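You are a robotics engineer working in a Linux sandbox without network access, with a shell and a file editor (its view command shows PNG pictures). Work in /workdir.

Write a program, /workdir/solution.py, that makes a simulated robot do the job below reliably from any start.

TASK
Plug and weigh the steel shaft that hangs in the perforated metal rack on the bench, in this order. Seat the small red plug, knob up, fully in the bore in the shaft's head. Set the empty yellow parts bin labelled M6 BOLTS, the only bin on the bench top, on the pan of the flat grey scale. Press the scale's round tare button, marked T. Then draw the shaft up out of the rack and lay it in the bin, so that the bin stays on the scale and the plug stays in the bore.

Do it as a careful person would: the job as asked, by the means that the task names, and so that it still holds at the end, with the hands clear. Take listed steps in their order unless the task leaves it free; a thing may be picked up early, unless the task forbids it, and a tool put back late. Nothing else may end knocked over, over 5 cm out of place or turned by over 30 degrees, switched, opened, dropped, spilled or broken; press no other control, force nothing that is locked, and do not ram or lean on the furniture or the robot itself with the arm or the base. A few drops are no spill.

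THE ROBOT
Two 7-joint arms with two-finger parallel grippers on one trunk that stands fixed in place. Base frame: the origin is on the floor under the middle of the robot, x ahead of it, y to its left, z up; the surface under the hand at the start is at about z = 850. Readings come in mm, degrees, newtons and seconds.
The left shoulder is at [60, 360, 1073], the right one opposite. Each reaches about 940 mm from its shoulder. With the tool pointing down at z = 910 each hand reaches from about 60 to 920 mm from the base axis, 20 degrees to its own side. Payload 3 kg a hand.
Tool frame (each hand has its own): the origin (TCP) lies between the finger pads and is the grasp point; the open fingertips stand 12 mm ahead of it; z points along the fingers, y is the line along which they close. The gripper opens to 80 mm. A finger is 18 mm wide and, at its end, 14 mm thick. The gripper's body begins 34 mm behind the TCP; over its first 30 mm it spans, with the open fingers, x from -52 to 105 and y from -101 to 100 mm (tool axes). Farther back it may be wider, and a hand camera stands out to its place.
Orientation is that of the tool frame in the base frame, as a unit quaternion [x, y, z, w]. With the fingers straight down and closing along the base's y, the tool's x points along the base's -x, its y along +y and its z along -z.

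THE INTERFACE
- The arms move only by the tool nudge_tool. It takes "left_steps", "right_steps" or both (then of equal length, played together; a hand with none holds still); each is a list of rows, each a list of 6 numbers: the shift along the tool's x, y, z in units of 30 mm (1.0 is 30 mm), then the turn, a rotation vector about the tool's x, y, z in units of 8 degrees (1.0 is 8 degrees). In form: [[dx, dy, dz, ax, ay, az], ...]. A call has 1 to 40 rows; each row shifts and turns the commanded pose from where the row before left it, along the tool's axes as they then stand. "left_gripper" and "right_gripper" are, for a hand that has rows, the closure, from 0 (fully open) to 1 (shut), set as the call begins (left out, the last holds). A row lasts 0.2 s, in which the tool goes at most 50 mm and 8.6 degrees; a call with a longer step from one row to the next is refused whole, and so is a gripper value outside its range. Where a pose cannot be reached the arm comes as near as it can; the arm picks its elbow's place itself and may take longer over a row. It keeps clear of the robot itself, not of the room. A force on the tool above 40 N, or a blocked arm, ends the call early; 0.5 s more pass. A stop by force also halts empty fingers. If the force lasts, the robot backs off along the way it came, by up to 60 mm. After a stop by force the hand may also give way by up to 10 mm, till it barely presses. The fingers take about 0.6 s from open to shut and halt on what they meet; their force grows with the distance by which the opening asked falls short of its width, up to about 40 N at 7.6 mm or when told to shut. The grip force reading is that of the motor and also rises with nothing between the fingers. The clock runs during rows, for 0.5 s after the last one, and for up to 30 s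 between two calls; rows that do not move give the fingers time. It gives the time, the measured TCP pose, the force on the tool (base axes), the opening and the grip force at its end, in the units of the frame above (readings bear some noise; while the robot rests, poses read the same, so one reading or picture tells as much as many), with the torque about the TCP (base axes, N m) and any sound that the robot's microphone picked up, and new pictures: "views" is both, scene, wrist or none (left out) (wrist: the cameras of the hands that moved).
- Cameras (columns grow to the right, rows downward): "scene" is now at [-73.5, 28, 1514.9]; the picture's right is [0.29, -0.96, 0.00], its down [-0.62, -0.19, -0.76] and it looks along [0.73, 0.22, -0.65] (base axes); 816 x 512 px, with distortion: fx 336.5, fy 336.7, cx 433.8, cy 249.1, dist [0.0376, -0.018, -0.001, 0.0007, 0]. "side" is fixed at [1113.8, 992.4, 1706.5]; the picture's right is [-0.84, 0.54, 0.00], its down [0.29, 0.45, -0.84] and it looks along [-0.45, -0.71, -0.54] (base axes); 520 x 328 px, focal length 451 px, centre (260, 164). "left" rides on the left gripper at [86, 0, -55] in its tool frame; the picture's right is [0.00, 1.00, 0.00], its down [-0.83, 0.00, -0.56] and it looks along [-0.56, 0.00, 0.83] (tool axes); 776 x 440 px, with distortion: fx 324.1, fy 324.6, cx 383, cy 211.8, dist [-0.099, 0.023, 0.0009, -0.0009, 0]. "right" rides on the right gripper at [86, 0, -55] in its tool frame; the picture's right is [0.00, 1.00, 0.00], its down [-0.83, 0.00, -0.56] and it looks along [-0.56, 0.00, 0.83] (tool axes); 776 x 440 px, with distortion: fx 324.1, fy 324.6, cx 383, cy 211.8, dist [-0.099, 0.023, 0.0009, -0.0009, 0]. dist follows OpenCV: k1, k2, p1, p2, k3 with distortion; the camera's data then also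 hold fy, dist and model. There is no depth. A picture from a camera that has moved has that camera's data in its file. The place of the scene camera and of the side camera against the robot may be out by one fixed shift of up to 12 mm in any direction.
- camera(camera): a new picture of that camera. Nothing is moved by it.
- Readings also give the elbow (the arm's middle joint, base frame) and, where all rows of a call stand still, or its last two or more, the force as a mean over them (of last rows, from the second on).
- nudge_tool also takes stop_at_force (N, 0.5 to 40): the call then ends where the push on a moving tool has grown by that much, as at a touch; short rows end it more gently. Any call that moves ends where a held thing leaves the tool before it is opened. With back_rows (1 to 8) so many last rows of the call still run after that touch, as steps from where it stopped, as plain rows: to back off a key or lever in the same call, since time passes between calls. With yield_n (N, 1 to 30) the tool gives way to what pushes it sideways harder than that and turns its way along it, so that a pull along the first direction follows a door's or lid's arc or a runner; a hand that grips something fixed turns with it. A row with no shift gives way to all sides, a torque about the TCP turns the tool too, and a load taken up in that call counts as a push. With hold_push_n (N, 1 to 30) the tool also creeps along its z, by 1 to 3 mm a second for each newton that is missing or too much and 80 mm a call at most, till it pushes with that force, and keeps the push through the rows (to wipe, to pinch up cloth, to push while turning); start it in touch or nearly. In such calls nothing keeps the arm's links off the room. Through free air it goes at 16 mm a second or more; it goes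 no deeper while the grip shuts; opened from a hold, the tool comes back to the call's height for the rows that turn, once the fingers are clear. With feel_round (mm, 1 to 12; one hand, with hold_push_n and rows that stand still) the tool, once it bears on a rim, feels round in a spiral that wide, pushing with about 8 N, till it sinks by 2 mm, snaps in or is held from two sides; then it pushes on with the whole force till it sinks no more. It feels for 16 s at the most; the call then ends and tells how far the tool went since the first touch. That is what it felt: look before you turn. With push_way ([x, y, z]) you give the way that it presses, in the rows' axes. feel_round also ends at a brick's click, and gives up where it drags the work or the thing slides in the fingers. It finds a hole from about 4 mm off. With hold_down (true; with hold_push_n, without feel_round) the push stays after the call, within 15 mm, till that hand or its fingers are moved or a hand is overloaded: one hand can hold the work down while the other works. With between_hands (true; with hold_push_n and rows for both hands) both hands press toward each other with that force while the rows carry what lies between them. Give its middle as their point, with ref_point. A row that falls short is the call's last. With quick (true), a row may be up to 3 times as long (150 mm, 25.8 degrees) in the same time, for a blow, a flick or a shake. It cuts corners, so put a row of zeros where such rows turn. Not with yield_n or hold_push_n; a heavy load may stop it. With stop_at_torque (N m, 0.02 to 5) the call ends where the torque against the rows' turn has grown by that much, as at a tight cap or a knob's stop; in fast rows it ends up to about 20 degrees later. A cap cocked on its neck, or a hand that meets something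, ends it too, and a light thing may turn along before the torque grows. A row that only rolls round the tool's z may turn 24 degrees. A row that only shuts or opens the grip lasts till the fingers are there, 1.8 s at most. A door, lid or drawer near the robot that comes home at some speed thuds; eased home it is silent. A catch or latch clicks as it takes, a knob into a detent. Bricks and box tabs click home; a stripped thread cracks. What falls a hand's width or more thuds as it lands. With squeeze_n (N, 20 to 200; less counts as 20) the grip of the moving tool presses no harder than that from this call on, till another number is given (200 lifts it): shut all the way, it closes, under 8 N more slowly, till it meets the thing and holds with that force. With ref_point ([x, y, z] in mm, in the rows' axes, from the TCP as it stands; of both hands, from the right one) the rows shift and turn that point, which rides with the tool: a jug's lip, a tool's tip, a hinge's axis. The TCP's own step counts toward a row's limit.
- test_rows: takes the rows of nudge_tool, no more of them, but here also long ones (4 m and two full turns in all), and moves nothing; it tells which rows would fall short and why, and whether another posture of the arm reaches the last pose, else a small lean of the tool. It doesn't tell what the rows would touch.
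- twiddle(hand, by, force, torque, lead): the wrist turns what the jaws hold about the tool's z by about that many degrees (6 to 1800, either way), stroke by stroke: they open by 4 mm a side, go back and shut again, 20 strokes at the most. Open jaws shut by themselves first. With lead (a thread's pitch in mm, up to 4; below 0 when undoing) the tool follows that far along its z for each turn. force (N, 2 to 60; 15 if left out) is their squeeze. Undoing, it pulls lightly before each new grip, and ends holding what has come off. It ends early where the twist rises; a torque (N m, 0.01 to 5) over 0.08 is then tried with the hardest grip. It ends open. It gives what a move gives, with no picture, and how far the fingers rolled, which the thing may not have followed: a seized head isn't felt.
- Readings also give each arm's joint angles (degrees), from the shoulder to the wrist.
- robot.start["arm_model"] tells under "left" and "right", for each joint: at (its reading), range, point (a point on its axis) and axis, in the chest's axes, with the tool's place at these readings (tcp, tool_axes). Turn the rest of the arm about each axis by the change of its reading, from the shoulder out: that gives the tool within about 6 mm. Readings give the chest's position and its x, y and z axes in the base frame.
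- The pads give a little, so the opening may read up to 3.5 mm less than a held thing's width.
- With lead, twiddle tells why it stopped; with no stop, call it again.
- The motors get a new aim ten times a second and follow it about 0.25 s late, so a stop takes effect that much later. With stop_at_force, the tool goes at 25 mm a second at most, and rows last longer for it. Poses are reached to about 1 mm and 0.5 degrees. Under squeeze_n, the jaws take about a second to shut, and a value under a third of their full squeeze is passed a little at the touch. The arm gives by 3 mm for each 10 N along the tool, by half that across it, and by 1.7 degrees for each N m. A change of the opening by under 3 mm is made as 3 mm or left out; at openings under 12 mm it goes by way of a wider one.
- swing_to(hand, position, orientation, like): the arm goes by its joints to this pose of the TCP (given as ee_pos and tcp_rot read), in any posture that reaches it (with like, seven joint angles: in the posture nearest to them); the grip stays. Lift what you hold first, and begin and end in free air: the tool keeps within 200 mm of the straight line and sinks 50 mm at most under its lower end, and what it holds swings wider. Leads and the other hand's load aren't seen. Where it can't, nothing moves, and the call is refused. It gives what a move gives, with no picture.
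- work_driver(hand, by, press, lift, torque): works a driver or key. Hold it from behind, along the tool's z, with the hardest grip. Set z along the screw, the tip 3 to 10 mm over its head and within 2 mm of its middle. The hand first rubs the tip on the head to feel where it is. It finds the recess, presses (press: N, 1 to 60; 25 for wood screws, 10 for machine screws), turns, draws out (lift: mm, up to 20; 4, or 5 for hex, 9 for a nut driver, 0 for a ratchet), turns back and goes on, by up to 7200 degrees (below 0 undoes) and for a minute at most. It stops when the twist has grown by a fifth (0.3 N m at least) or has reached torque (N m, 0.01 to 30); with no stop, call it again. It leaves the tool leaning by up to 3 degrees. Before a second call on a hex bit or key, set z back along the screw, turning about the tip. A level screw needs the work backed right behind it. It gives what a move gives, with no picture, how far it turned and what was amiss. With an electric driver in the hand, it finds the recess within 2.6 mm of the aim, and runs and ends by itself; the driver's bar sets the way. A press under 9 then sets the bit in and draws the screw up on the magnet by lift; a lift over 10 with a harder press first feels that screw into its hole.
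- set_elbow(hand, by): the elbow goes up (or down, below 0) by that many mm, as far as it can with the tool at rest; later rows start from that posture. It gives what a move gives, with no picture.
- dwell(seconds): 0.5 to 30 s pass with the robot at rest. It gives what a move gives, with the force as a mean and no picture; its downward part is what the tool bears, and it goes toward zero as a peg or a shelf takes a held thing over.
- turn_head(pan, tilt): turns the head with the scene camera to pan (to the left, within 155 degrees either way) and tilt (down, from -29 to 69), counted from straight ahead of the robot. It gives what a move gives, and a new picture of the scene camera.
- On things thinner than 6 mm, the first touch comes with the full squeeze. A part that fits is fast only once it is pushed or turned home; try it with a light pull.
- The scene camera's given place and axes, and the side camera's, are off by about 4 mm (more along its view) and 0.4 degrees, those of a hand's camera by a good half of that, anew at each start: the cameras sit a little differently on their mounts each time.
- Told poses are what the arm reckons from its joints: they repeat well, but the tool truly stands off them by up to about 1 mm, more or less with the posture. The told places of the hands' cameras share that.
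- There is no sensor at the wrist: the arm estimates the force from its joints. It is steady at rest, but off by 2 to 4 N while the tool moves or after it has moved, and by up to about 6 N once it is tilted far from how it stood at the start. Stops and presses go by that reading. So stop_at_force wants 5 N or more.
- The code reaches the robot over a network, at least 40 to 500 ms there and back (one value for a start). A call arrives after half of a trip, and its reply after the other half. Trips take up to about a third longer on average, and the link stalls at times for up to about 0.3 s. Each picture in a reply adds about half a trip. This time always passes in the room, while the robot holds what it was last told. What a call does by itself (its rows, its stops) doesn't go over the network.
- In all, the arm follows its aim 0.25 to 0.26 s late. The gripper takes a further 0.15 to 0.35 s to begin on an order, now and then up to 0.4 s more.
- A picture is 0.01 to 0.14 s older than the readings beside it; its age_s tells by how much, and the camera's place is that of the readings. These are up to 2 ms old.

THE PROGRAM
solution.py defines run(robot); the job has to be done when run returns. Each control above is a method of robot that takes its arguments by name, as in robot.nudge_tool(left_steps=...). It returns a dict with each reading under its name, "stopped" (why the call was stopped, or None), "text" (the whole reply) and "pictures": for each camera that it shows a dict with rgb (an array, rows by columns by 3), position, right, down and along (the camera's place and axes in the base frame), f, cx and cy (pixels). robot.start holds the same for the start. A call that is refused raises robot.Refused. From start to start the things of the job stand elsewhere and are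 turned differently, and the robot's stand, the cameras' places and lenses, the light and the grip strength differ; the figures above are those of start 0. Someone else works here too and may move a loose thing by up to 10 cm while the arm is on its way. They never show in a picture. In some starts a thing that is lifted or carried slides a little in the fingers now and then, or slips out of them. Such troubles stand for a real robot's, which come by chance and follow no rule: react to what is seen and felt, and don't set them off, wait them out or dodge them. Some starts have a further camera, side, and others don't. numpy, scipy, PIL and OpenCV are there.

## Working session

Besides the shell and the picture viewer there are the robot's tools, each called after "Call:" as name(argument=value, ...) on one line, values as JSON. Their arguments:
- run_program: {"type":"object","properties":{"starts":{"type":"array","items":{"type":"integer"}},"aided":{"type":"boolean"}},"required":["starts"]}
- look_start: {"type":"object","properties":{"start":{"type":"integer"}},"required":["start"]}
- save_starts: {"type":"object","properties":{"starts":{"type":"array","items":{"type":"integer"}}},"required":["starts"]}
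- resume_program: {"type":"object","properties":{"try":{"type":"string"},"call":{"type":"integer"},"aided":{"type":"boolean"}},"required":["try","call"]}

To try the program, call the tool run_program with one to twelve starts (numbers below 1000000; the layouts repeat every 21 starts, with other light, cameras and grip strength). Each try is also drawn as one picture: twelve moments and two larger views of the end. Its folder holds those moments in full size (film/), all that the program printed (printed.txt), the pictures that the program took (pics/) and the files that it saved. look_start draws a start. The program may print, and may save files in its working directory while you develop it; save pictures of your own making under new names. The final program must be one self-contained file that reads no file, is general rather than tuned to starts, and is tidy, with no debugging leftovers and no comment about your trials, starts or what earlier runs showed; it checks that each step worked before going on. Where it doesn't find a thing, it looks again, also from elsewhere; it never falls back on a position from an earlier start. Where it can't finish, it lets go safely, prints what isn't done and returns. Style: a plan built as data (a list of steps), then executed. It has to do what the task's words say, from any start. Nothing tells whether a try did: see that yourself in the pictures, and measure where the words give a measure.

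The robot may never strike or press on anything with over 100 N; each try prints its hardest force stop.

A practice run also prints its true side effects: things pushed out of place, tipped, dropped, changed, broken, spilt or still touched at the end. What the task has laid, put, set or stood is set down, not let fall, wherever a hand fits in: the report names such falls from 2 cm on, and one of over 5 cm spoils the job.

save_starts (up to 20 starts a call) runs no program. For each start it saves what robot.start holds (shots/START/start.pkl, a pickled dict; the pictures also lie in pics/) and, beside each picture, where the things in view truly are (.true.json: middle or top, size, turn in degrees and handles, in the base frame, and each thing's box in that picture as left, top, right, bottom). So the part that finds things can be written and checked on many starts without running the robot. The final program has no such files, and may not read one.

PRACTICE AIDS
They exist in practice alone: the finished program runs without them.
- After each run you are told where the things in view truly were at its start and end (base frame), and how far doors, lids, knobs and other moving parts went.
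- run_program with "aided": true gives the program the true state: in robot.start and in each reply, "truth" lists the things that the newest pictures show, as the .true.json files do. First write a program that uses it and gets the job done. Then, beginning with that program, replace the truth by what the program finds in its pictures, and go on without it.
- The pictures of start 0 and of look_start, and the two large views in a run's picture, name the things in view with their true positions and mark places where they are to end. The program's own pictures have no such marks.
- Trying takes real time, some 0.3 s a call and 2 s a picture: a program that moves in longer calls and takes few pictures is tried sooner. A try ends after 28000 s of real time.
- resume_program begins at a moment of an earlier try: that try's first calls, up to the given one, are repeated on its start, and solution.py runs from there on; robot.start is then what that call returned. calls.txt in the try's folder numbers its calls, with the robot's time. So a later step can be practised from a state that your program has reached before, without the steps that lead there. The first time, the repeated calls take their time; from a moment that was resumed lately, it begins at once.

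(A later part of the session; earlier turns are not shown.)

```bash
cd /workdir && cat src/4_job.py
```

```text
# ----------------------------------------------------------------------- job

PlugMove = namedtuple("PlugMove", "tilt spin pick put goal steep")
BinMove = namedtuple("BinMove", "wall spin tilt goal sweep under_way higher")
ShaftMove = namedtuple("ShaftMove", "azimuth spin early")

PLUG_GAP, WALL_GAP, HEAD_GAP = (8, 15), (1, 8), (39, 48)    # openings that tell of a good hold
SHAFT_HOLD = 162.0              # from the shaft's tip to where its head is gripped
TIP_REST = -87.0                # where along the bin the tip is to lie


def is_standing(plug):
    return plug.axes[2, 2] > 0.9


def plug_hold(tilt, spin):
    """The tool in the plug's frame: on the knob, the fingertips just clear of the flange."""
    tips = 12 * math.cos(math.radians(tilt)) + 9 * math.sin(math.radians(tilt))
    return Pose(Z * (KNOB[0] + tips + 2), pointing(0, tilt, spin))


def bin_hold(move):
    """The tool in the bin's frame: on the middle of a long wall."""
    return Pose(np.array([-5, move.wall * (BIN_WIDE - WALL) / 2, BIN_HIGH - 16]), pointing(0, move.tilt, move.spin))


def shaft_hold(move):
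    """The tool in the frame of the shaft's tip: on the head, clear of the plug."""
    return Pose(np.array([-2.5, 0, SHAFT_HOLD]), pointing(0, 60, move.spin))


def apart(first, second):
    """How far two poses of a thing are from each other, with each degree counted as a millimetre."""
    return length(first.at - second.at) + length(turn_between(first.axes, second.axes))


class Job:
    """What is known of the bench, and the skills and checks of which the plan is made."""

    def __init__(self, robot):
        self.body = Body(robot)
        self.rack = self.bore = self.scale = self.bin = self.plug = None
        self.holding = None         # the hand that has something in it
        self.sighting = None        # a hand, its axes, and the bore as its camera saw it from there
        self.head_view = None

    # -- the room

    def blocks(self, *without):
        """What the arms keep off. The bench beside the rack counts as taken: by machines left, by tools right."""
        (deep, wide), bench = RACK_HALF, BENCH - RACK_TOP
        blocks = {
            "bench": block(self.rack, (-deep - STRIP - 20, -1500, -500), (600, 1500, bench)),
            "rack": block(self.rack, (-deep - 5, -wide - 5, bench), (deep, wide + 5, 0)),
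            "machines": block(self.rack, (-deep - 15, wide + 40, bench), (600, 1200, 500)),
            "tools": block(self.rack, (-deep - 25, -1200, bench), (600, -wide, bench + 55)),
            "jars": block(self.rack, (-deep + 150, -1200, bench), (600, -wide, bench + 130)),
            "shaft": block(self.bore, (-24, -24, -48), (24, 24, 18)) if self.bore else
            block(self.rack, (-deep, -wide, 0), (deep, wide, 50))}
        if self.scale:
            blocks["scale"] = Block(self.scale.then(level(*SCALE_MIDDLE)), np.r_[SCALE_HALF, 3])
        if self.bin:
            blocks["bin"] = block(self.bin, BIN_SOLID.min(0), BIN_SOLID.max(0))
        return [item for name, item in blocks.items() if name not in without]

    def floor(self, point):
        """The height of the surface under a point."""
        if (abs(self.rack.local(point)[:2]) < RACK_HALF).all() and point[2] > RACK_TOP - 40:
            return RACK_TOP
        on_scale = self.scale and (abs(self.scale.local(point) - SCALE_MIDDLE)[:2] < SCALE_HALF).all()
        return PAN_TOP if on_scale else BENCH

    def strip(self):
        """The middle of the free bench in front of the rack."""
        return self.rack.then(level(-RACK_HALF[0] - STRIP / 2, 0, BENCH - RACK_TOP))

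    def park(self, hand):
        arm = self.body.arms[hand]
        if abs(self.body.joints(hand) - arm.parked)[:6].max() > 5:
            self.body.travel(hand, arm.parked, self.blocks() if self.rack else [])

    def choose(self, options, blocks, purpose):
        route = self.body.choose(options, blocks)
        if route is None:
            raise Setback(f"no arm can {purpose}")
        return route

    def begin(self, route):
        """Bring a route's hand to where the route begins, with the other one out of the way."""
        self.park(other_hand(route.hand))
        self.body.travel(route.hand, route.joints, self.blocks() + self.body.parked_blocks(route.hand))

    def carry(self, hand, way, gaps, name, **options):
        """Move with a thing in the hand, and make sure that it is still there."""
        try:
            self.body.move(hand, way, **options)
        finally:
            self.check_hold(hand, gaps, name)

    def check_hold(self, hand, gaps, name):
        self.holding = hand if self.body.gap(hand) > min(gaps[0], 5) else None
        if not gaps[0] < self.body.gap(hand) < gaps[1]:
            raise Setback(f"the {name} is not held right" if self.holding else f"the {name} is not in the hand")

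    def release(self, hand, gap):
        self.body.grip(hand, gap)
        self.holding = None

    def rise(self, hand, by):
        """Go straight up, however far the arm's aim has sunk into what it pressed on."""
        self.body.follow(hand, [self.body.pose(hand).shifted(by * Z)], 30, 8)

    def make_safe(self):
        """Set down what is held, where it is, and lift low hands clear."""
        if self.holding:
            hand = self.holding
            self.body.feel(hand, [self.body.pose(hand).shifted(-250 * Z)], 7)
            self.release(hand, min(self.body.gap(hand) + 25, OPENING))
        for hand in SIDE:
            height = self.body.pose(hand).at[2]
            if height < HEAD_TOP + 50:
                self.rise(hand, min(HEAD_TOP + 60 - height, 130))

    # -- looking

    def inspect(self, point, distance, facing=None, leans=(10, 25)):
        """A close picture of a point by whichever hand is best placed, looking toward `facing` if it is given."""
        options = []
        for (hand, arm), spin, lean in itertools.product(self.body.arms.items(), (0, 180), leans):
            aims = [arm.bearing(point) + aside for aside in (0, 30, -30, 60, -60)] if facing is None else \
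                [facing + aside for aside in (0, 25, -25)]
            for k, azimuth in enumerate(aims):
                axes = pointing(azimuth, lean + (34 if spin else -34), spin)
                options.append(Option(hand, [looking_at(point, axes, distance)], 0.2 * k + 0.05 * lean, None))
        route = self.choose(options, self.blocks(), "look there")
        self.begin(route)
        return self.body.picture(route.hand)

    def views(self):
        """Pictures of the bench, from more and more places."""
        for hand in SIDE:
            self.park(hand)
        yield self.head_view or self.body.picture("scene")
        ahead = heading(self.strip().at) if self.rack else 0
        for pan, tilt in ((0, 45), (-35, 45), (35, 45), (0, 62)):
            yield self.body.head_picture(ahead + pan, tilt)
        for azimuth, (hand, arm) in itertools.product((55, 15, -25), self.body.arms.items()):
            self.body.travel(hand, arm.folded(azimuth * SIDE[hand], 0), self.blocks() if self.rack else [])
            yield self.body.picture(hand)
            self.park(hand)

    def search(self, name, finder):
        for picture in self.views():
            found = finder(picture)
            if found:
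                return found
        raise Setback(f"the {name} is not to be seen")

    def settle(self, hand, known, finder, stand):
        """Look at a thing from just above till it is seen twice in one place, following it a little way."""
        for _ in range(5):
            seen = finder(self.body.picture(hand), known)
            if seen is None or apart(seen, known) > 25:
                return seen, False
            if apart(seen, known) < 2.5:
                return seen, True
            known = seen
            self.body.move(hand, [stand(known)])
        return known, False

    def clear_view(self):
        """Draw the hands straight back from over the bench and fold the arms away."""
        for hand, arm in self.body.arms.items():
            pose = self.body.pose(hand)
            back = arm.pose(arm.folded(0, 0)).at[0] - pose.at[0]
            self.body.move(hand, [pose.shifted(min(back, 0) * X)], gap=OPENING)
            self.park(hand)

    def survey(self):
        """Find the rack, the scale and the bin roughly, and the shaft's bore from close by."""
        self.head_view = self.body.picture("scene")
        try:
            self.rack, heads = self.search("rack", self.rack_and_heads)
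            self.scale = self.search("scale", self.scale_on_strip)
            self.bin = self.search("bin", lambda picture: find_bin(picture, self.floor))
            self.plug = next(iter(self.plug_spots(self.head_view)), None)
        finally:
            self.head_view = None
        for head in heads[:6]:
            self.bore = find_bore(self.inspect(head, 240), head, 150)
            if self.bore:
                hole = min(self.rack.place(RACK_HOLES), key=lambda hole: length(hole - head))
                if length(self.bore.at - head) < 60:
                    self.rack = self.rack.shifted((self.bore.at - hole) * [1, 1, 0])
                return
        raise Setback("the shaft's bore is not to be seen")

    @staticmethod
    def rack_and_heads(picture):
        rack = find_rack(picture)
        return rack and (rack, likely_heads(picture, rack))

    def scale_on_strip(self, picture):
        return find_scale(picture, self.strip(), (STRIP / 2 + 40, 800))

    def view_display(self):
        """Look down on the display from its front, and place the scale by that; gives the picture."""
        for _ in range(3):
            picture = self.inspect(self.scale.place(DISPLAY_AT), 260, self.scale.yaw)
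            seen = find_scale(picture, self.scale.then(level(*DISPLAY_AT)), (150, 190))
            if seen:
                self.scale = seen
                return picture
            self.scale = self.search("scale", self.scale_on_strip)
        raise Setback("the scale's display is not to be seen")

    def view_bin(self):
        """Look down into the bin, and place it by that; gives the picture."""
        for _ in range(3):
            picture = self.inspect(self.bin.at + 40 * Z, 350)
            seen = find_bin(picture, self.floor)
            if seen:
                self.bin = seen
                return picture
            self.bin = self.search("bin", lambda picture: find_bin(picture, self.floor))
        raise Setback("the bin is not to be seen")

    # -- the plug

    def plug_spots(self, picture):
        """Where on the bench or the rack there is something red of the plug's size, the likeliest first."""
        spots = []
        for blob in picture.red_blobs():
            for z in (RACK_TOP, PAN_TOP, BENCH):
                point = picture.on_level(blob.middle, z + 17)[0]
                if self.floor(point) == z:
                    break
            if self.bore and length(picture.on_level(blob.middle, HEAD_TOP + 5)[0] - self.bore.at) < 45:
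                point, z = self.bore.at + Z, HEAD_TOP - STEM[1]
            depth, aside, _ = self.strip().local(point)
            if 300 < blob.area * picture.grain(point) ** 2 < 2200 and -160 < depth < 300 and abs(aside) < 1000:
                spots.append((abs(depth), level(*point[:2], z)))
        return [spot for _, spot in sorted(spots, key=lambda pair: pair[0])]

    def plug_in(self, picture, known, within=130):
        seated = length((known.at - self.bore.at)[:2]) < within and find_seated_plug(picture, self.bore.at)
        return seated or find_loose_plug(picture, known.at, within, self.floor)

    def view_plug(self):
        """Place the plug from close by: where it was last seen, or wherever a search shows something like it."""
        def close_up(spot):
            return self.plug_in(self.inspect(spot.at + 17 * Z, 230), spot)

        def confirmed(picture):
            return next(filter(None, map(close_up, self.plug_spots(picture)[:2])), None)

        known, self.plug = self.plug, None
        self.plug = known and close_up(known) or self.search("plug", confirmed)

    def plug_way(self, move):
        """From above the plug, by the grip and the carry, to above where it was put."""
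        hold = plug_hold(move.tilt, move.spin)
        grip = (level(*self.plug.at, move.pick) if is_standing(self.plug) else self.plug).then(hold)
        foot = {"bore": self.bore.at - STEM[1] * Z, "pan": self.scale.at,
                "spot": np.r_[self.plug.at[:2], self.floor(self.plug.at)]}[move.goal]
        put = level(*foot, move.put).then(hold)
        over, lifted = put.shifted(30 * Z), grip.shifted((25 if is_standing(self.plug) else 45) * Z)
        if move.steep:
            path = [Pose(np.r_[lifted.at[:2], max(lifted.at[2], over.at[2])], lifted.axes)]
        else:
            front = over.shifted(self.rack.axes @ [-100, -30, 0]) if move.goal == "bore" else over
            half = between(lifted, front, length(front.at - lifted.at) / 2 + 1, 360)[0]
            path = [half.shifted(min(lifted.at[2] - half.at[2], 0) / 2 * Z), front]
        return [grip.shifted(100 * Z), grip.shifted(32 * Z), grip, lifted, *path, over, put, put.shifted(100 * Z)]

    def plug_route(self):
        """Into the bore if one hand can do that; else onto its foot, where the next attempt can take it."""
        standing = is_standing(self.plug)
        in_bore = length((self.plug.at - self.bore.at)[:2]) < 8
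        holds = [(15, 180), (30, 180), (45, 180)] if standing else [(30, 0), (45, 180), (55, 180)]
        stages = [["bore"], ["pan"]] if standing else [["spot", "pan"]]
        for goals, steep in itertools.product(stages, (True,) if in_bore else (False, True)):
            options = []
            for (hand, arm), (tilt, spin), goal in itertools.product(self.body.arms.items(), holds, goals):
                target = {"bore": self.bore, "pan": self.scale, "spot": self.plug}[goal]
                puts = (0, 25, -25, 50) if standing else range(-180, 180, 30)
                for pick, put in itertools.product((0, 25, -25, 50, 80) if standing else (0,), puts):
                    move = PlugMove(tilt, spin, arm.bearing(self.plug.at) + pick * SIDE[hand],
                                    arm.bearing(target.at) + put * SIDE[hand], goal, steep)
                    cost = abs(tilt - 28) / 8 + (abs(pick) + abs(put)) / 60 + 3 * (goal == "pan")
                    options.append(Option(hand, self.plug_way(move), cost, move))
            route = self.body.choose(options, self.blocks("shaft") if goals == ["bore"] else self.blocks())
            if route:
                return route
        raise Setback("no arm can take the plug")

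    def sight_bore(self, hand, over):
        """Place the bore as this hand's camera shows it from where the plug will be offered to it."""
        if self.sighting and self.sighting[0] == hand and length(turn_between(self.sighting[1], over.axes)) < 20:
            return
        self.begin(self.choose([Option(hand, [over.shifted(50 * Z), over], 0, None)], self.blocks(), "look into the bore"))
        self.body.move(hand, [over], gap=OPENING)
        self.bore = find_bore(self.body.picture(hand), self.bore.at, 30) or self.bore
        self.sighting = hand, over.axes
        self.rise(hand, 50)

    def take_plug(self, route):
        hand, move = route.hand, route.choice

        def hover(plug):
            self.plug = plug
            return self.plug_way(move)[1]

        self.begin(route)
        self.body.move(hand, [hover(self.plug)], gap=44)
        standing = is_standing(self.plug)
        self.plug, still = self.settle(hand, self.plug, self.plug_in, hover)
        if not still or standing != is_standing(self.plug):
            raise Setback("the plug has moved")
        way = self.plug_way(move)
        self.body.move(hand, [way[2].shifted(22 * Z)], within=1.2)
        if self.body.feel(hand, [way[2]], 8)["stopped"]:
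            raise Setback("the fingers met something on their way down to the plug")
        self.body.grip(hand, 0)
        self.check_hold(hand, PLUG_GAP, "plug")
        return way

    def seat_plug(self):
        self.view_plug()
        route = self.plug_route()
        hand, move = route.hand, route.choice
        in_bore = length((self.plug.at - self.bore.at)[:2]) < 8
        if move.goal == "bore" and not in_bore:
            self.sight_bore(hand, route.way[-3])
        *path, put, above = self.take_plug(route)[3:]
        if not in_bore:
            self.plug = None
            self.carry(hand, path, PLUG_GAP, "plug")
            if move.goal == "bore":
                self.insert_plug(hand, move, put)
        self.body.feel(hand, [self.body.pose(hand).shifted(-15 * Z if move.goal == "bore" else -40 * Z)],
                       25 if move.goal == "bore" else 6)
        self.check_hold(hand, PLUG_GAP, "plug")
        self.release(hand, 44)
        self.rise(hand, 30)
        self.body.move(hand, [above])
        self.plug = level(*put.then(plug_hold(move.tilt, move.spin).inverse()).at)

    def insert_plug(self, hand, move, put):
        """From above the bore: line the plug up as it is seen in the fingers, and lower it in."""
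        tool, hold = self.body.pose(hand), plug_hold(move.tilt, move.spin)
        held = find_held_plug(self.body.picture(hand), tool, hold)
        if held:
            put = put.then(hold.inverse()).then(held.inverse()).then(tool)
        self.carry(hand, [put.shifted(24 * Z)], PLUG_GAP, "plug", within=1.0)
        self.body.feel(hand, [put.shifted(-4 * Z)], 10)
        self.check_hold(hand, PLUG_GAP, "plug")
        if self.body.pose(hand).at[2] > put.at[2] + 8:
            self.body.nudge(hand, np.zeros((3, 6)), hold_push_n=12, feel_round=5, push_way=(-put.axes[2]).tolist())
            self.check_hold(hand, PLUG_GAP, "plug")
        if self.body.pose(hand).at[2] > put.at[2] + 8:
            self.sighting = None
            self.rise(hand, 40)
            self.carry(hand, [put.shifted(30 * Z).shifted((self.scale.at - self.bore.at) * [1, 1, 0])], PLUG_GAP, "plug")
            raise Setback("the plug did not enter the bore")

    def plug_is_seated(self):
        if length((self.plug.at - self.bore.at)[:2]) > 8:
            return False
        hand = min(SIDE, key=lambda hand: length(self.body.pose(hand).at - self.bore.at))
        return find_seated_plug(self.body.picture(hand), self.bore.at) is not None

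    # -- the bin

    def bin_way(self, move):
        """From above the bin, by the grip and a low carry that turns it clear of the rack, to above its goal.

        It turns by `under_way` before it travels and by the rest of `sweep` after; with None, as it travels."""
        start, goal = self.rack.inverse().then(self.bin), self.rack.inverse().then(move.goal)
        height = max(start.at[2] + 20, PAN_TOP + 16 - RACK_TOP) + move.higher
        stations = [(0, 0), (0.8, move.sweep), (1, move.sweep)] if move.under_way is None else \
            [(0, 0), (0, move.under_way), (1, move.under_way), (1, move.sweep)]
        path = [level(*start.at[:2], height, start.yaw)]
        for first, second in zip(stations, stations[1:]):
            for share, angle in np.linspace(first, second, 2 + int(abs(second[1] - first[1]) / 15)):
                x, y, _ = start.at + share * (goal.at - start.at)
                reach = (BIN_SOLID @ turn(Z, start.yaw + angle)[0]).max()
                path.append(level(min(x, -RACK_HALF[0] - 36 - reach), y, height, start.yaw + angle))
        path += [level(*goal.at[:2], height, goal.yaw), goal.shifted(16 * Z)]
        path = [pose for pose, following in zip(path, [*path[1:], goal]) if apart(pose, following) > 0.1]
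        poses = [self.bin.shifted(130 * Z), self.bin.shifted(55 * Z), self.bin,
                 *(self.rack.then(pose) for pose in path), move.goal, move.goal.shifted(130 * Z)]
        return [pose.then(bin_hold(move)) for pose in poses]

    def bin_options(self, goals, plain):
        for wall, spin, (goal, cost) in itertools.product((1, -1), (0, 180), goals):
            short = wrap(goal.yaw - self.bin.yaw)
            crosswise = [wrap(self.rack.yaw + yaw - self.bin.yaw) for yaw in (0, 180)]
            for sweep in (sweep for sweep in (short, short - math.copysign(360, short)) if abs(sweep) < 230):
                for under_way, tilt, higher in itertools.product(*(
                        ([None, 0, sweep], [0], [0]) if plain else ([None, 0, sweep, *crosswise], [0, 15, -15], [0, 35]))):
                    move = BinMove(wall, spin, tilt, goal, sweep, under_way, higher)
                    turning = abs(sweep) if under_way is None else 20 + abs(under_way) + abs(sweep - under_way)
                    if turning < 260:
                        way = self.bin_way(move)
                        for hand in SIDE:
                            yield Option(hand, way, cost + turning / 30 + abs(tilt) / 8 + higher / 10, move)

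    def bin_route(self):
        """Onto the pan, across it, with the lip where the shaft can be laid over it; else turned part way."""
        goals = [self.scale.then(level(0, 0, 0, lip)) for lip in (90, -90)]
        goals = [(goal, -lay.score) for goal in goals for lay in [self.shaft_route(goal)] if lay]
        aside = self.scale.local(self.bin.at)[1]
        y = self.strip().local(self.scale.place([0, math.copysign(max(abs(aside), 210), aside), 0]))[1]
        part_way = [(self.strip().then(level(-25, y, 0, yaw)), 0) for yaw in (0, 180)]
        part_way = [pair for pair in part_way if apart(pair[0], self.bin) > 40]
        for stage, plain in itertools.product((goals, part_way), (True, False)):
            route = self.body.choose(list(self.bin_options(stage, plain)), self.blocks("bin"), 8 if plain else 4)
            if route:
                return route
        raise Setback("no arm can take the bin")

    def place_bin(self):
        self.view_display()
        self.view_bin()
        route = self.bin_route()
        hand, move = route.hand, route.choice

        def hover(pose):
            self.bin = pose
            return self.bin_way(move)[1]

        self.begin(route)
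        self.body.move(hand, [hover(self.bin)], gap=60)
        seen, still = self.settle(hand, self.bin, refit_bin, hover)
        self.bin = seen or self.bin
        if not still:
            raise Setback("the bin has moved")
        _, _, grip, *path, put, above = self.bin_way(move)
        self.body.move(hand, [grip.shifted(35 * Z)], within=2)
        if self.body.feel(hand, [grip], 8)["stopped"]:
            raise Setback("the fingers met something on their way down to the bin's wall")
        self.body.grip(hand, 0)
        try:
            self.check_hold(hand, WALL_GAP, "bin")
            self.carry(hand, path, WALL_GAP, "bin", step=30, within=2)
            self.body.feel(hand, [put.shifted(-8 * Z)], 6)
        finally:
            self.bin = level(*self.body.pose(hand).then(bin_hold(move).inverse()).at[:2], move.goal.at[2],
                             self.body.pose(hand).then(bin_hold(move).inverse()).yaw)
        self.release(hand, 36)
        self.rise(hand, 45)
        self.body.move(hand, [above])

    def bin_is_on_pan(self):
        self.view_bin()
        return self.bin_is_centred(10)

    def bin_is_centred(self, within):
        placed = self.scale.inverse().then(self.bin)
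        return length(placed.at[:2]) < within and abs(abs(placed.yaw) - 90) < within * 0.6

    # -- the tare button

    def tare_way(self, axes):
        """Shut fingers come down on the button with their lowest edge."""
        edge = np.array([math.copysign(9, -axes[2, 0]), 0, 12])
        touch = Pose(self.scale.place(BUTTON_AT) - axes @ edge, axes)
        return [touch.shifted(self.scale.axes @ [-40, 0, 130]), touch.shifted(15 * Z), touch.shifted(-8 * Z)]

    def press_tare(self):
        if text_width(self.view_display(), self.scale) is None:
            raise Setback("the scale's display cannot be read")
        aims = [(pointing(self.scale.yaw + aside, tilt, spin), abs(aside) / 5 + abs(tilt - 30) / 10)
                for aside, tilt, spin in itertools.product((0, 12, -12), (25, 35, 45), (0, 180))]
        route = self.choose([Option(hand, self.tare_way(axes), cost, None) for hand in SIDE for axes, cost in aims],
                            self.blocks("scale"), "reach the tare button")
        hand, (above, near, pressed) = route.hand, route.way
        self.begin(route)
        self.body.move(hand, [near], gap=0, within=2)
        self.body.feel(hand, [pressed], 8)
        self.rise(hand, 25)
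        self.body.move(hand, [above])
        self.body.grip(hand, OPENING)

    def scale_is_tared(self):
        """With the bin on it, the display shows a lone nought."""
        width = text_width(self.view_display(), self.scale)
        return width is not None and 22 < width < 35

    # -- the shaft

    def shaft_draw(self, move):
        """To the head, and up with it till the tip is clear of the rack."""
        grip = level(*(self.bore.at - SHAFT_LENGTH * Z), move.azimuth).then(shaft_hold(move))
        back = -grip.axes[:, 2]
        return [grip.shifted(75 * back + 45 * Z), grip.shifted(35 * back), grip,
                grip.shifted((RACK_TOP + 16 - HEAD_TOP + SHAFT_LENGTH) * Z)]

    def shaft_pose(self, move, bin_pose, lean, rise):
        """The tool with the shaft's tip `rise` above the bin's floor, and its head leaning toward the lip."""
        roll = wrap(move.azimuth - bin_pose.yaw) * (1 - move.early) * max(1 - lean / 50, 0)
        tip = [TIP_REST + 17 * max(1 - lean / 30, 0), 0, WALL + rise + TIP_RADIUS * math.sin(math.radians(lean))]
        return bin_pose.then(Pose(np.array(tip), turn(Y, lean) @ turn(Z, roll))).then(shaft_hold(move))

    def shaft_route(self, bin_pose):
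        options = []
        for (hand, arm), spin, aside, early in itertools.product(
                self.body.arms.items(), (180, 0), range(-60, 76, 15), (0, 0.5, 1)):
            move = ShaftMove(arm.bearing(self.bore.at) + aside * SIDE[hand], spin, early)
            if abs(wrap(move.azimuth - bin_pose.yaw)) < 170:
                way = [*self.shaft_draw(move), self.shaft_pose(move, bin_pose, 0, RACK_TOP + 13 - PAN_TOP),
                       *(self.shaft_pose(move, bin_pose, lean, 3) for lean in (0, 10, 20, 30, 40, 50, 66, 82))]
                options.append(Option(hand, [*way, way[-1].shifted(150 * Z)], 3 * (spin == 0) + early, move))
        low_bin = block(bin_pose, BIN_SOLID.min(0), BIN_SOLID.max(0) * [1, 1, 0.4])
        return self.body.choose(options, [*self.blocks("bin", "shaft"), low_bin])

    def lay_shaft(self):
        self.view_bin()
        if not self.bin_is_centred(25):
            raise Setback("the bin no longer stands on the pan")
        route = self.shaft_route(self.bin)
        if route is None:
            raise Setback("no arm can lay the shaft in the bin")
        hand, move = route.hand, route.choice
        self.begin(route)
        plug = find_seated_plug(self.body.picture(hand), self.bore.at)
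        if plug is None:
            raise Setback("the plugged shaft is not in the rack")
        self.bore = plug.shifted(STEM[1] * Z)
        _, near, grip, drawn = self.shaft_draw(move)
        self.body.move(hand, [near], gap=OPENING, within=1.5)
        if self.body.feel(hand, [grip], 8)["stopped"]:
            self.body.move(hand, [near])
            raise Setback("the hand met something on its way to the shaft's head")
        self.body.grip(hand, 0)
        self.check_hold(hand, HEAD_GAP, "shaft")
        self.carry(hand, [drawn], HEAD_GAP, "shaft", step=30)
        self.carry(hand, [self.shaft_pose(move, self.bin, 0, rise) for rise in (RACK_TOP + 13 - PAN_TOP, 22)],
                   HEAD_GAP, "shaft")
        upright = self.shaft_pose(move, self.bin, 0, 0)
        self.body.feel(hand, [upright.shifted(-8 * Z)], 6)
        self.check_hold(hand, HEAD_GAP, "shaft")
        slid = self.body.pose(hand).at[2] - upright.at[2]

        def leaning(lean):
            shaft = turn(self.bin.axes[:, 1], lean) @ Z
            return self.shaft_pose(move, self.bin, lean, 3).shifted(slid * shaft)

        self.carry(hand, [leaning(lean) for lean in range(0, 71, 5)], HEAD_GAP, "shaft", step=20, swing=6)
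        self.body.feel(hand, [leaning(lean) for lean in (74, 78, 82)], 8)
        self.release(hand, 56)
        self.rise(hand, 60)
        self.rise(hand, 100)

    def shaft_is_in_bin(self):
        return True

    def hands_clear(self):
        for hand in SIDE:
            self.park(hand)


Step = namedtuple("Step", "name act check tries")

PLAN = [
    Step("clear the view", Job.clear_view, None, 2),
    Step("find the things", Job.survey, None, 2),
    Step("seat the plug in the shaft's bore", Job.seat_plug, Job.plug_is_seated, 12),
    Step("set the bin on the scale", Job.place_bin, Job.bin_is_on_pan, 10),
    Step("press the tare button", Job.press_tare, Job.scale_is_tared, 3),
    Step("lay the shaft in the bin", Job.lay_shaft, Job.shaft_is_in_bin, 4),
    Step("draw the hands clear", Job.hands_clear, None, 2),
]


def perform(job, step):
    """Try a step till its check holds; after each setback the hands are made safe."""
    for _ in range(step.tries):
        try:
            step.act(job)
            if step.check is None or step.check(job):
                return True
        except Setback as setback:
            print(f"{step.name}: {setback}")
            job.make_safe()
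    return False


def run(robot):
    job = Job(robot)
    for index, step in enumerate(PLAN):
        if not perform(job, step):
            print("Not done:", "; ".join(rest.name for rest in PLAN[index:]))
            return
    print("Done.")
```

```bash
cd /workdir && cat tp.py diag.py tv.py lay.py last.sh mont.py; cat solution.py | head -150; ls runs runs/012
```

```text
# offline planner test with true places
import json,pickle,glob,time,sys
exec(''.join(open(f).read() for f in sorted(glob.glob('src/[1234]*.py'))))
np.set_printoptions(precision=1,suppress=True,linewidth=200)
def truth(i):
    T={}
    for f in glob.glob(f'shots/{i}/pics/*.true.json'):
        for t in json.load(open(f))['things']: T[t['name']]=t
    return T
class Fake:
    def __init__(s,i): s.start=pickle.load(open(f'shots/{i}/start.pkl','rb'))
def job(i):
    T=truth(i); j=Job(Fake(i)); sh=np.array(T['steel shaft']['centre'])
    j.rack=level(sh[0]+125,sh[1]+40,RACK_TOP); j.bore=level(*sh[:2],HEAD_TOP); j.scale=level(*T['kitchen scale pan']['top'])
    b=T['yellow parts bin']; j.bin=level(*b['centre'][:2],BENCH,b['yaw']-90); j.plug=level(*T['red bore plug']['centre'][:2],BENCH)
    for h,a in j.body.arms.items(): j.body.readings[h+'_joint angles']=a.parked
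    return j
def show(r):
    if r is None: return 'NONE'
    return r.hand[0]+' %.0f '%r.score+' '.join(f'{k}={v:.0f}' if isinstance(v,(float,int)) else f'{k}={v.yaw:.0f}@{v.at[2]:.0f}' if isinstance(v,Pose) else f'{k}={v}' for k,v in (r.choice._asdict().items() if r.choice else []))
def tryit(f):
    try: return f()
    except Setback as e: return None
if __name__=='__main__':
  for i in map(int,sys.argv[1:]) if sys.argv[1:] else range(21):
    j=job(i); t=time.time(); r=tryit(j.plug_route); print(i,j.bore.at[:2],'PLUG',show(r),'%.1fs'%(time.time()-t))
    if r and r.choice.goal=='pan': j.plug=j.scale; print('      then',show(tryit(j.plug_route)))
    print('    LAY',[show(j.shaft_route(j.scale.then(level(0,0,0,lip)))) for lip in (90,-90)])
    for k in range(3):
        t=time.time(); r=tryit(j.bin_route); print('    BIN %.0f'%j.bin.yaw,show(r),'%.1fs'%(time.time()-t))
        if r is None: break
        j.bin=r.choice.goal
        if j.bin.at[2]>860: break
    aims = [(pointing(j.scale.yaw + aside, tilt, spin), abs(aside) / 5 + abs(tilt - 30) / 10) for aside, tilt, spin in itertools.product((0, 12, -12), (25, 35, 45), (0, 180))]
    print('    TARE',show(j.body.choose([Option(hand, j.tare_way(axes), cost, None) for hand in SIDE for axes, cost in aims], j.blocks("scale"))))
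from tp import *
NAMES=None
def named(j,hand,*without):
    names=[n for n in ['bench','rack','machines','tools','jars','shaft','scale','bin'] if n not in without]
    B=dict(zip(names,j.blocks(*without)))
    for k,b in enumerate(j.body.parked_blocks(hand)): B[f'other{k}']=b
    return B
def diag(j,hand,way,B,swivel=0):
    A=j.body.arms[hand]; way=along(way,70,14)
    q,m=A.postures(way[0].at[None],way[0].axes[None],swivel); worst={}
    def put(n,v,k):
        if n not in worst or v<worst[n][0]: worst[n]=(v,k)
    for k,p in enumerate(way):
        q2,m=A.solve(q,p.at[None],p.axes[None],4); put('jerk',45-abs(q2-q).max(),k); q=q2
        lim=np.minimum(q-A.low,A.high-q)[0]; put(f'J{lim.argmin()+1}',lim.min(),k)
        if m[0]>2: put('miss',-m[0],k)
        at,axes,_,_=A.forward(q); c=at[:,None]+HAND_BALLS[:,:3]@axes.swapaxes(1,2)
        for n,b in {**B,'col':A.column}.items():
            g=[room_to([b],c[:,i:i+1],HAND_BALLS[i,3])[0] for i in range(len(HAND_BALLS))]
            put(f'{n}/h{np.argmin(g)}' if min(g)<25 else n,min(g),k)
            if n!='col': put(n+'/arm',room_to([b],A.links(q),LINK_RADIUS)[0],k)
    return ' '.join(f'{n}={v:.0f}@{k}' for n,(v,k) in sorted(worst.items(),key=lambda t:t[1][0])[:4] if v<25)+f' /{len(way)}'
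if __name__=='__main__':
  for i,hand in ((17,'left'),(11,'right'),(1,'right'),(0,'left')):
    j=job(i); j.bin=j.scale.then(level(0,0,0,90))
    for aside,tilt in ((0,25),(0,35),(0,45),(-12,35),(12,35)):
        print(i,aside,tilt,diag(j,hand,j.tare_way(pointing(aside,tilt,0)),named(j,hand,'scale')),' || ',diag(j,hand,j.tare_way(pointing(aside,tilt,180)),named(j,hand,'scale')))
  for i in (1,15,11):
    j=job(i); r=j.plug_route(); print(i,show(r),diag(j,r.hand,r.way,named(j,r.hand,'shaft')))
    r=j.bin_route(); print(i,show(r),diag(j,r.hand,r.way,named(j,r.hand,'bin')))
  for i in (0,1,11):
    j=job(i)
    for lip in (90,-90):
        r=j.shaft_route(j.scale.then(level(0,0,0,lip))); print(i,show(r),diag(j,r.hand,r.way,named(j,r.hand,'bin','shaft')))
import json,pickle,glob,time,sys
exec(open('src/1_head.py').read()+open('src/2_vision.py').read())
np.set_printoptions(precision=1,suppress=True,linewidth=200)
def load(f):
    d=json.load(open(f+'.json')); d['rgb']=cv2.imread(f+'.png')[...,::-1]; return Picture(d)
def truth(i):
    T={}
    for f in glob.glob(f'shots/{i}/pics/*.true.json'):
        for t in json.load(open(f))['things']: T[t['name']]=t
    return T
if __name__=='__main__':
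  for i in range(int(sys.argv[1]),int(sys.argv[2])):
    T=truth(i); sh=np.array(T['steel shaft']['centre']); P=load(f'shots/{i}/pics/000_scene')
    t=time.time(); r=find_rack(P); t1=time.time()
    s=f'{i} '
    if r:
        s+=f'rack {(r.pose.at-sh)[:2]-[125,40]} {r.pose.yaw:.0f} {r.share:.2f} '
        h=likely_heads(P,r.pose); s+=f'head#{[length((x-sh)[:2])<40 for x in h+[sh]].index(True)} '
        sc=find_scale(P,r.pose.shifted(r.pose.axes@[-RACK_HALF[0]-STRIP/2,0,0]),(STRIP/2+20,800))
        s+=f"scale {(sc.at-T['kitchen scale pan']['top'])[:2]} {sc.yaw:.0f} {text_width(P,sc)} " if sc else 'no scale '
    t2=time.time()
    b=find_bin(P,lambda p:BENCH); tb=T['yellow parts bin']
    s+=f"bin {(b.pose.at-tb['centre'])[:2]} {wrap(b.pose.yaw+90-tb['yaw']):.0f} {b.share:.2f} " if b else 'no bin '
    print(s,'t %.1f %.1f %.1f'%(t1-t,t2-t1,time.time()-t2))
import json,glob
from kin import *
def truth(i):
    T={}
    for f in glob.glob(f'shots/{i}/pics/*.true.json'):
        for t in json.load(open(f))['things']: T[t['name']]=t
    return T
def wrap(a): return (a+180)%360-180
st=pickle.load(open('shots/0/start.pkl','rb'))
ARM={h:Arm(st,h) for h in('left','right')}
def margin(A,qs):
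    Q=np.degrees([q for q,e in qs]); e=max(e for q,e in qs)
    lo=np.degrees(A.lo).copy(); lo[3]=27
    m=np.minimum(Q-lo,np.degrees(A.hi)-Q).min(0)
    return (m.min() if e<1 else -e),m.argmin()+1,np.abs(np.diff(Q,axis=0)).max()
if __name__=='__main__':
  seen=set()
  for i in range(21):
    T=truth(i); sh=np.array(T['steel shaft']['centre']); sh[2]=1020; pan=np.array(T['kitchen scale pan']['top'])
    if tuple(sh) in seen: continue
    seen.add(tuple(sh)); res=[]
    for h in ARM:
        A=ARM[h]; sg=1 if h=='left' else -1
        if np.linalg.norm((sh-SH[h])[:2])>950: continue
        q0=A.follow(A.q0,[([420,sg*400,1200],DOWN)])[-1][0]
        for spin in (0,180):
          for daz in (-60,-30,0,30,60):
            az0=azim(h,sh)+daz; t=60
            if abs(az0)>75: continue
            R0=tool(az0,t,spin)
            # rotate the long way that the last joint allows
            pre=[([sh[0]-200,sh[1],1200],tool(az0,0,0))] if spin==0 else [([420,sg*400,1200],tool(azim(h,sh)+daz/2-sg*90,0)),([sh[0]-200,sh[1],1200],tool(az0,0,180))]
            q1=A.follow(q0,pre+[(sh-R0[:,2]*70+[0,0,30],R0)],step=80,turn=15)
            q2=A.follow(q1[-1][0],[(sh,R0),(sh+[0,0,150],R0)],step=60)
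            if margin(A,q2)[0]<0: continue
            for lip in (1,-1):
                az1=90*lip; tip=pan+[0,-lip*80,15]
                way=[(tip+[0,0,130+162],R0)]
                for s in np.linspace(0,1,7):
                    Rt=rot(X,-lip*90*s); R=Rt@rot(Z,s*wrap(az1-az0))@R0
                    way.append((tip+Rt@[0,0,162],R))
                q3=A.follow(q2[-1][0],way,step=60,turn=10)
                m=margin(A,q2+q3)
                res.append((round(m[0]),h[0],spin,daz,lip,f'J{m[1]}',round(m[2])))
    res.sort(reverse=True); print(i,sh[:2]); 
    for lip in (1,-1): print('     ',[r for r in res if r[4]==lip][:4])
D=$(ls -d runs/*|tail -${1:-1}|head -1); echo $D; grep -v -E '^(left_|right_|chest|head|clock|(left|right) joints)' $D/printed.txt | sed -E 's/ J \[[^]]*\]//; s/ stop None//' | cut -c1-${2:-230}; ls $D/pics/ | grep png | tr '\n' ' '
import sys, cv2, numpy as np
def mont(files, out, cols, scale=1.0):
    ims=[cv2.imread(f) for f in files]
    h=max(i.shape[0] for i in ims); w=max(i.shape[1] for i in ims)
    rows=(len(ims)+cols-1)//cols
    M=np.zeros((rows*h,cols*w,3),np.uint8)
    for k,(i,f) in enumerate(zip(ims,files)):
        i=i.copy(); cv2.putText(i,f[-40:],(3,12),0,0.45,(0,255,0),1)
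        M[k//cols*h:k//cols*h+i.shape[0],k%cols*w:k%cols*w+i.shape[1]]=i
    if scale!=1: M=cv2.resize(M,None,fx=scale,fy=scale,interpolation=cv2.INTER_AREA if scale<1 else cv2.INTER_CUBIC)
    cv2.imwrite(out,M)
if __name__=='__main__':
    mont(sys.argv[4:],sys.argv[1],int(sys.argv[2]),float(sys.argv[3]))
import math
import numpy as np
import cv2
from scipy.spatial.transform import Rotation as Rot

DOWN = np.array([[-1.,0,0],[0,1,0],[0,0,-1]])
def rot(axis, deg):
    a=np.asarray(axis,float); return Rot.from_rotvec(a/np.linalg.norm(a)*math.radians(deg)).as_matrix()
X,Y,Z=np.eye(3)
CAM_AT=np.array([86.,0,-55]); CAM_ALONG=np.array([-0.561,0,0.828])
class B:
    def __init__(s, robot):
        s.r=robot; s.last=robot.start; s.truth={}
        s.take(robot.start)
    def take(s,r):
        s.last={**s.last,**r}
        for t in (r.get('truth') or []):
            if isinstance(t,dict): s.truth[t['name']]=t
        return r
    def pose(s,h):
        return np.array(s.last[h+'_ee_pos'],float), Rot.from_quat(s.last[h+'_tcp_rot']).as_matrix()
    def rows(s,p0,R0,way,step=45,turn=8):
        out=[]
        for p1,R1 in way:
            p1=np.asarray(p1,float)
            w=Rot.from_matrix(R0.T@R1).as_rotvec()
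            n=max(1,math.ceil(np.linalg.norm(p1-p0)/step),math.ceil(math.degrees(np.linalg.norm(w))/turn))
            for i in range(n):
                Ri=R0@Rot.from_rotvec(w*i/n).as_matrix()
                out.append([*(Ri.T@(p1-p0)/n/30),*(np.degrees(w)/n/8)])
            p0,R0=p1,R1
        return [[float(v) for v in r] for r in out]
    def go(s,h,*way,step=45,turn=8,grip=None,show=True,**kw):
        p,R=s.pose(h)
        rows=s.rows(p,R,way,step,turn)
        while rows:
            a={h+'_steps':rows[:40]}; rows=rows[40:]
            if grip is not None: a[h+'_gripper']=grip
            k=dict(kw)
            if rows: k.pop('views',None)
            r=s.take(s.r.nudge_tool(**a,**k))
            if r['stopped']: break
        p,R=s.pose(h)
        if show: print(h,'t=%.1f'%r['clock'],'at',p,'err',np.round(p-way[-1][0],1),'ang %.1f'%math.degrees(Rot.from_matrix(R.T@way[-1][1]).magnitude()),'F',r[h+'_force'],'M',r[h+'_moment'],'gap',r[h+'_finger_gap'],'gf',r[h+'_grasp_force'],'J',r[h+'_joint angles'],'stop',r['stopped'])
        return r
    def hold(s,h,n=4,grip=None,**kw):
        a={h+'_steps':[[0]*6]*n}
        if grip is not None: a[h+'_gripper']=grip
        r=s.take(s.r.nudge_tool(**a,**kw))
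        print(h,'hold t=%.1f'%r['clock'],'at',r[h+'_ee_pos'],'F',r[h+'_force'],'M',r[h+'_moment'],'gap',r[h+'_finger_gap'],'gf',r[h+'_grasp_force'],'stop',r['stopped'])
        return r
    def view(s,h,target,R,dist,**kw):
        p=np.asarray(target,float)-R@(CAM_AT+CAM_ALONG*dist)
        return s.go(h,(p,R),views='wrist',**kw)
def tool(az,tilt,spin=0):
    return rot(Z,az)@rot(Y,-tilt)@DOWN@rot(Z,spin)
SH={'left':np.array([60,360,1073.]),'right':np.array([60,-360,1073.])}
def azim(h,p):
    d=np.asarray(p)-SH[h]; return math.degrees(math.atan2(d[1],d[0]))
def T(b,*ns):
    for n in ns:
        n={'plug':'red bore plug','shaft':'steel shaft','bin':'yellow parts bin','scale':'kitchen scale'}.get(n,n)
        t=b.truth[n]; print('     TRUE',n,t.get('centre'),t.get('yaw'),t.get('tilt'),t.get('foot_top_z'),t.get('now',''))
def run(robot):
    b=B(robot); h='left'
    print(list(robot.start.keys()))
    pan=np.array([623,-32,868.])
    sh=np.array([800,182,1020.]); az0=azim(h,sh)+30; R0=tool(az0,60,180)
    g=sh-R0[:,2]*3
    off=g-np.array([800,182,858.])
    tip=pan+[0,-80,3]
    lip=1; az1=90
    def at(th,roll,dz=0):
        M=rot(X,-lip*th)@rot(Z,roll*(az1-az0)); return (tip+[0,0,dz+12*math.sin(math.radians(th))]+M@off,M@R0)
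    b.go(h,(g+[-90,-40,150],R0),at(0,0.2,110),at(0,0.3,15),step=40); T(b,'shaft','plug','bin')
    b.go(h,at(0.0,0.3,-10),step=5,stop_at_force=6,views='scene'); T(b,'shaft','plug','bin')
    p,_=b.pose(h); dz=p[2]-at(0,0.3)[0][2]; print('dz',dz)
    b.go(h,at(0,.3,dz+4),*[at(th,min(1,.3+.7*th/50),dz+3) for th in range(5,71,5)],step=20,turn=6,views='both'); T(b,'shaft','plug','bin')
    for th in (75,78,80,82,84):
        r=b.go(h,at(th,1,dz+3),step=5,turn=2,stop_at_force=10,views='scene'); T(b,'shaft','plug','bin')
        if r['stopped']: break
    p,R=b.pose(h); b.go(h,(p+[0,0,1.5],R)); T(b,'shaft','plug','bin')
    r=b.hold(h,8,grip=0.35,views='both'); T(b,'shaft','plug','bin'); print(r['text'][-300:])
    b.go(h,(p+[0,0,60],R),(p+[0,0,200],R),step=20,views='both'); T(b,'shaft','plug','bin')
    J=np.array(b.last[h+'_joint angles'])
    for pos,R,like in (([450,300,1200],DOWN,[10,-20,0,125,0,75,10]),([450,300,1200],tool(0,0,180),[10,-20,0,125,0,75,-170]),([450,300,1200],tool(0,0,180),[60,-20,-50,125,0,75,-170]),([600,-100,1100],tool(-40,30,180),[30,20,10,100,0,45,-170])):
        try:
            r=b.take(robot.swing_to(hand=h,position=list(map(float,pos)),orientation=Rot.from_matrix(R).as_quat().tolist(),like=like))
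            print('swing',r['clock'],r[h+'_ee_pos'],r[h+'_joint angles'],r['stopped'],r['text'][:200].replace('\n',' | '))
        except robot.Refused as e: print('refused',e)
runs:
003_start0
004_start0
005_start0
006_start0
006_start2
007_start0
008_start0
009_start0
010_start0
011_start21
012_start21ls: cannot access 'runs/012': No such file or directory
```

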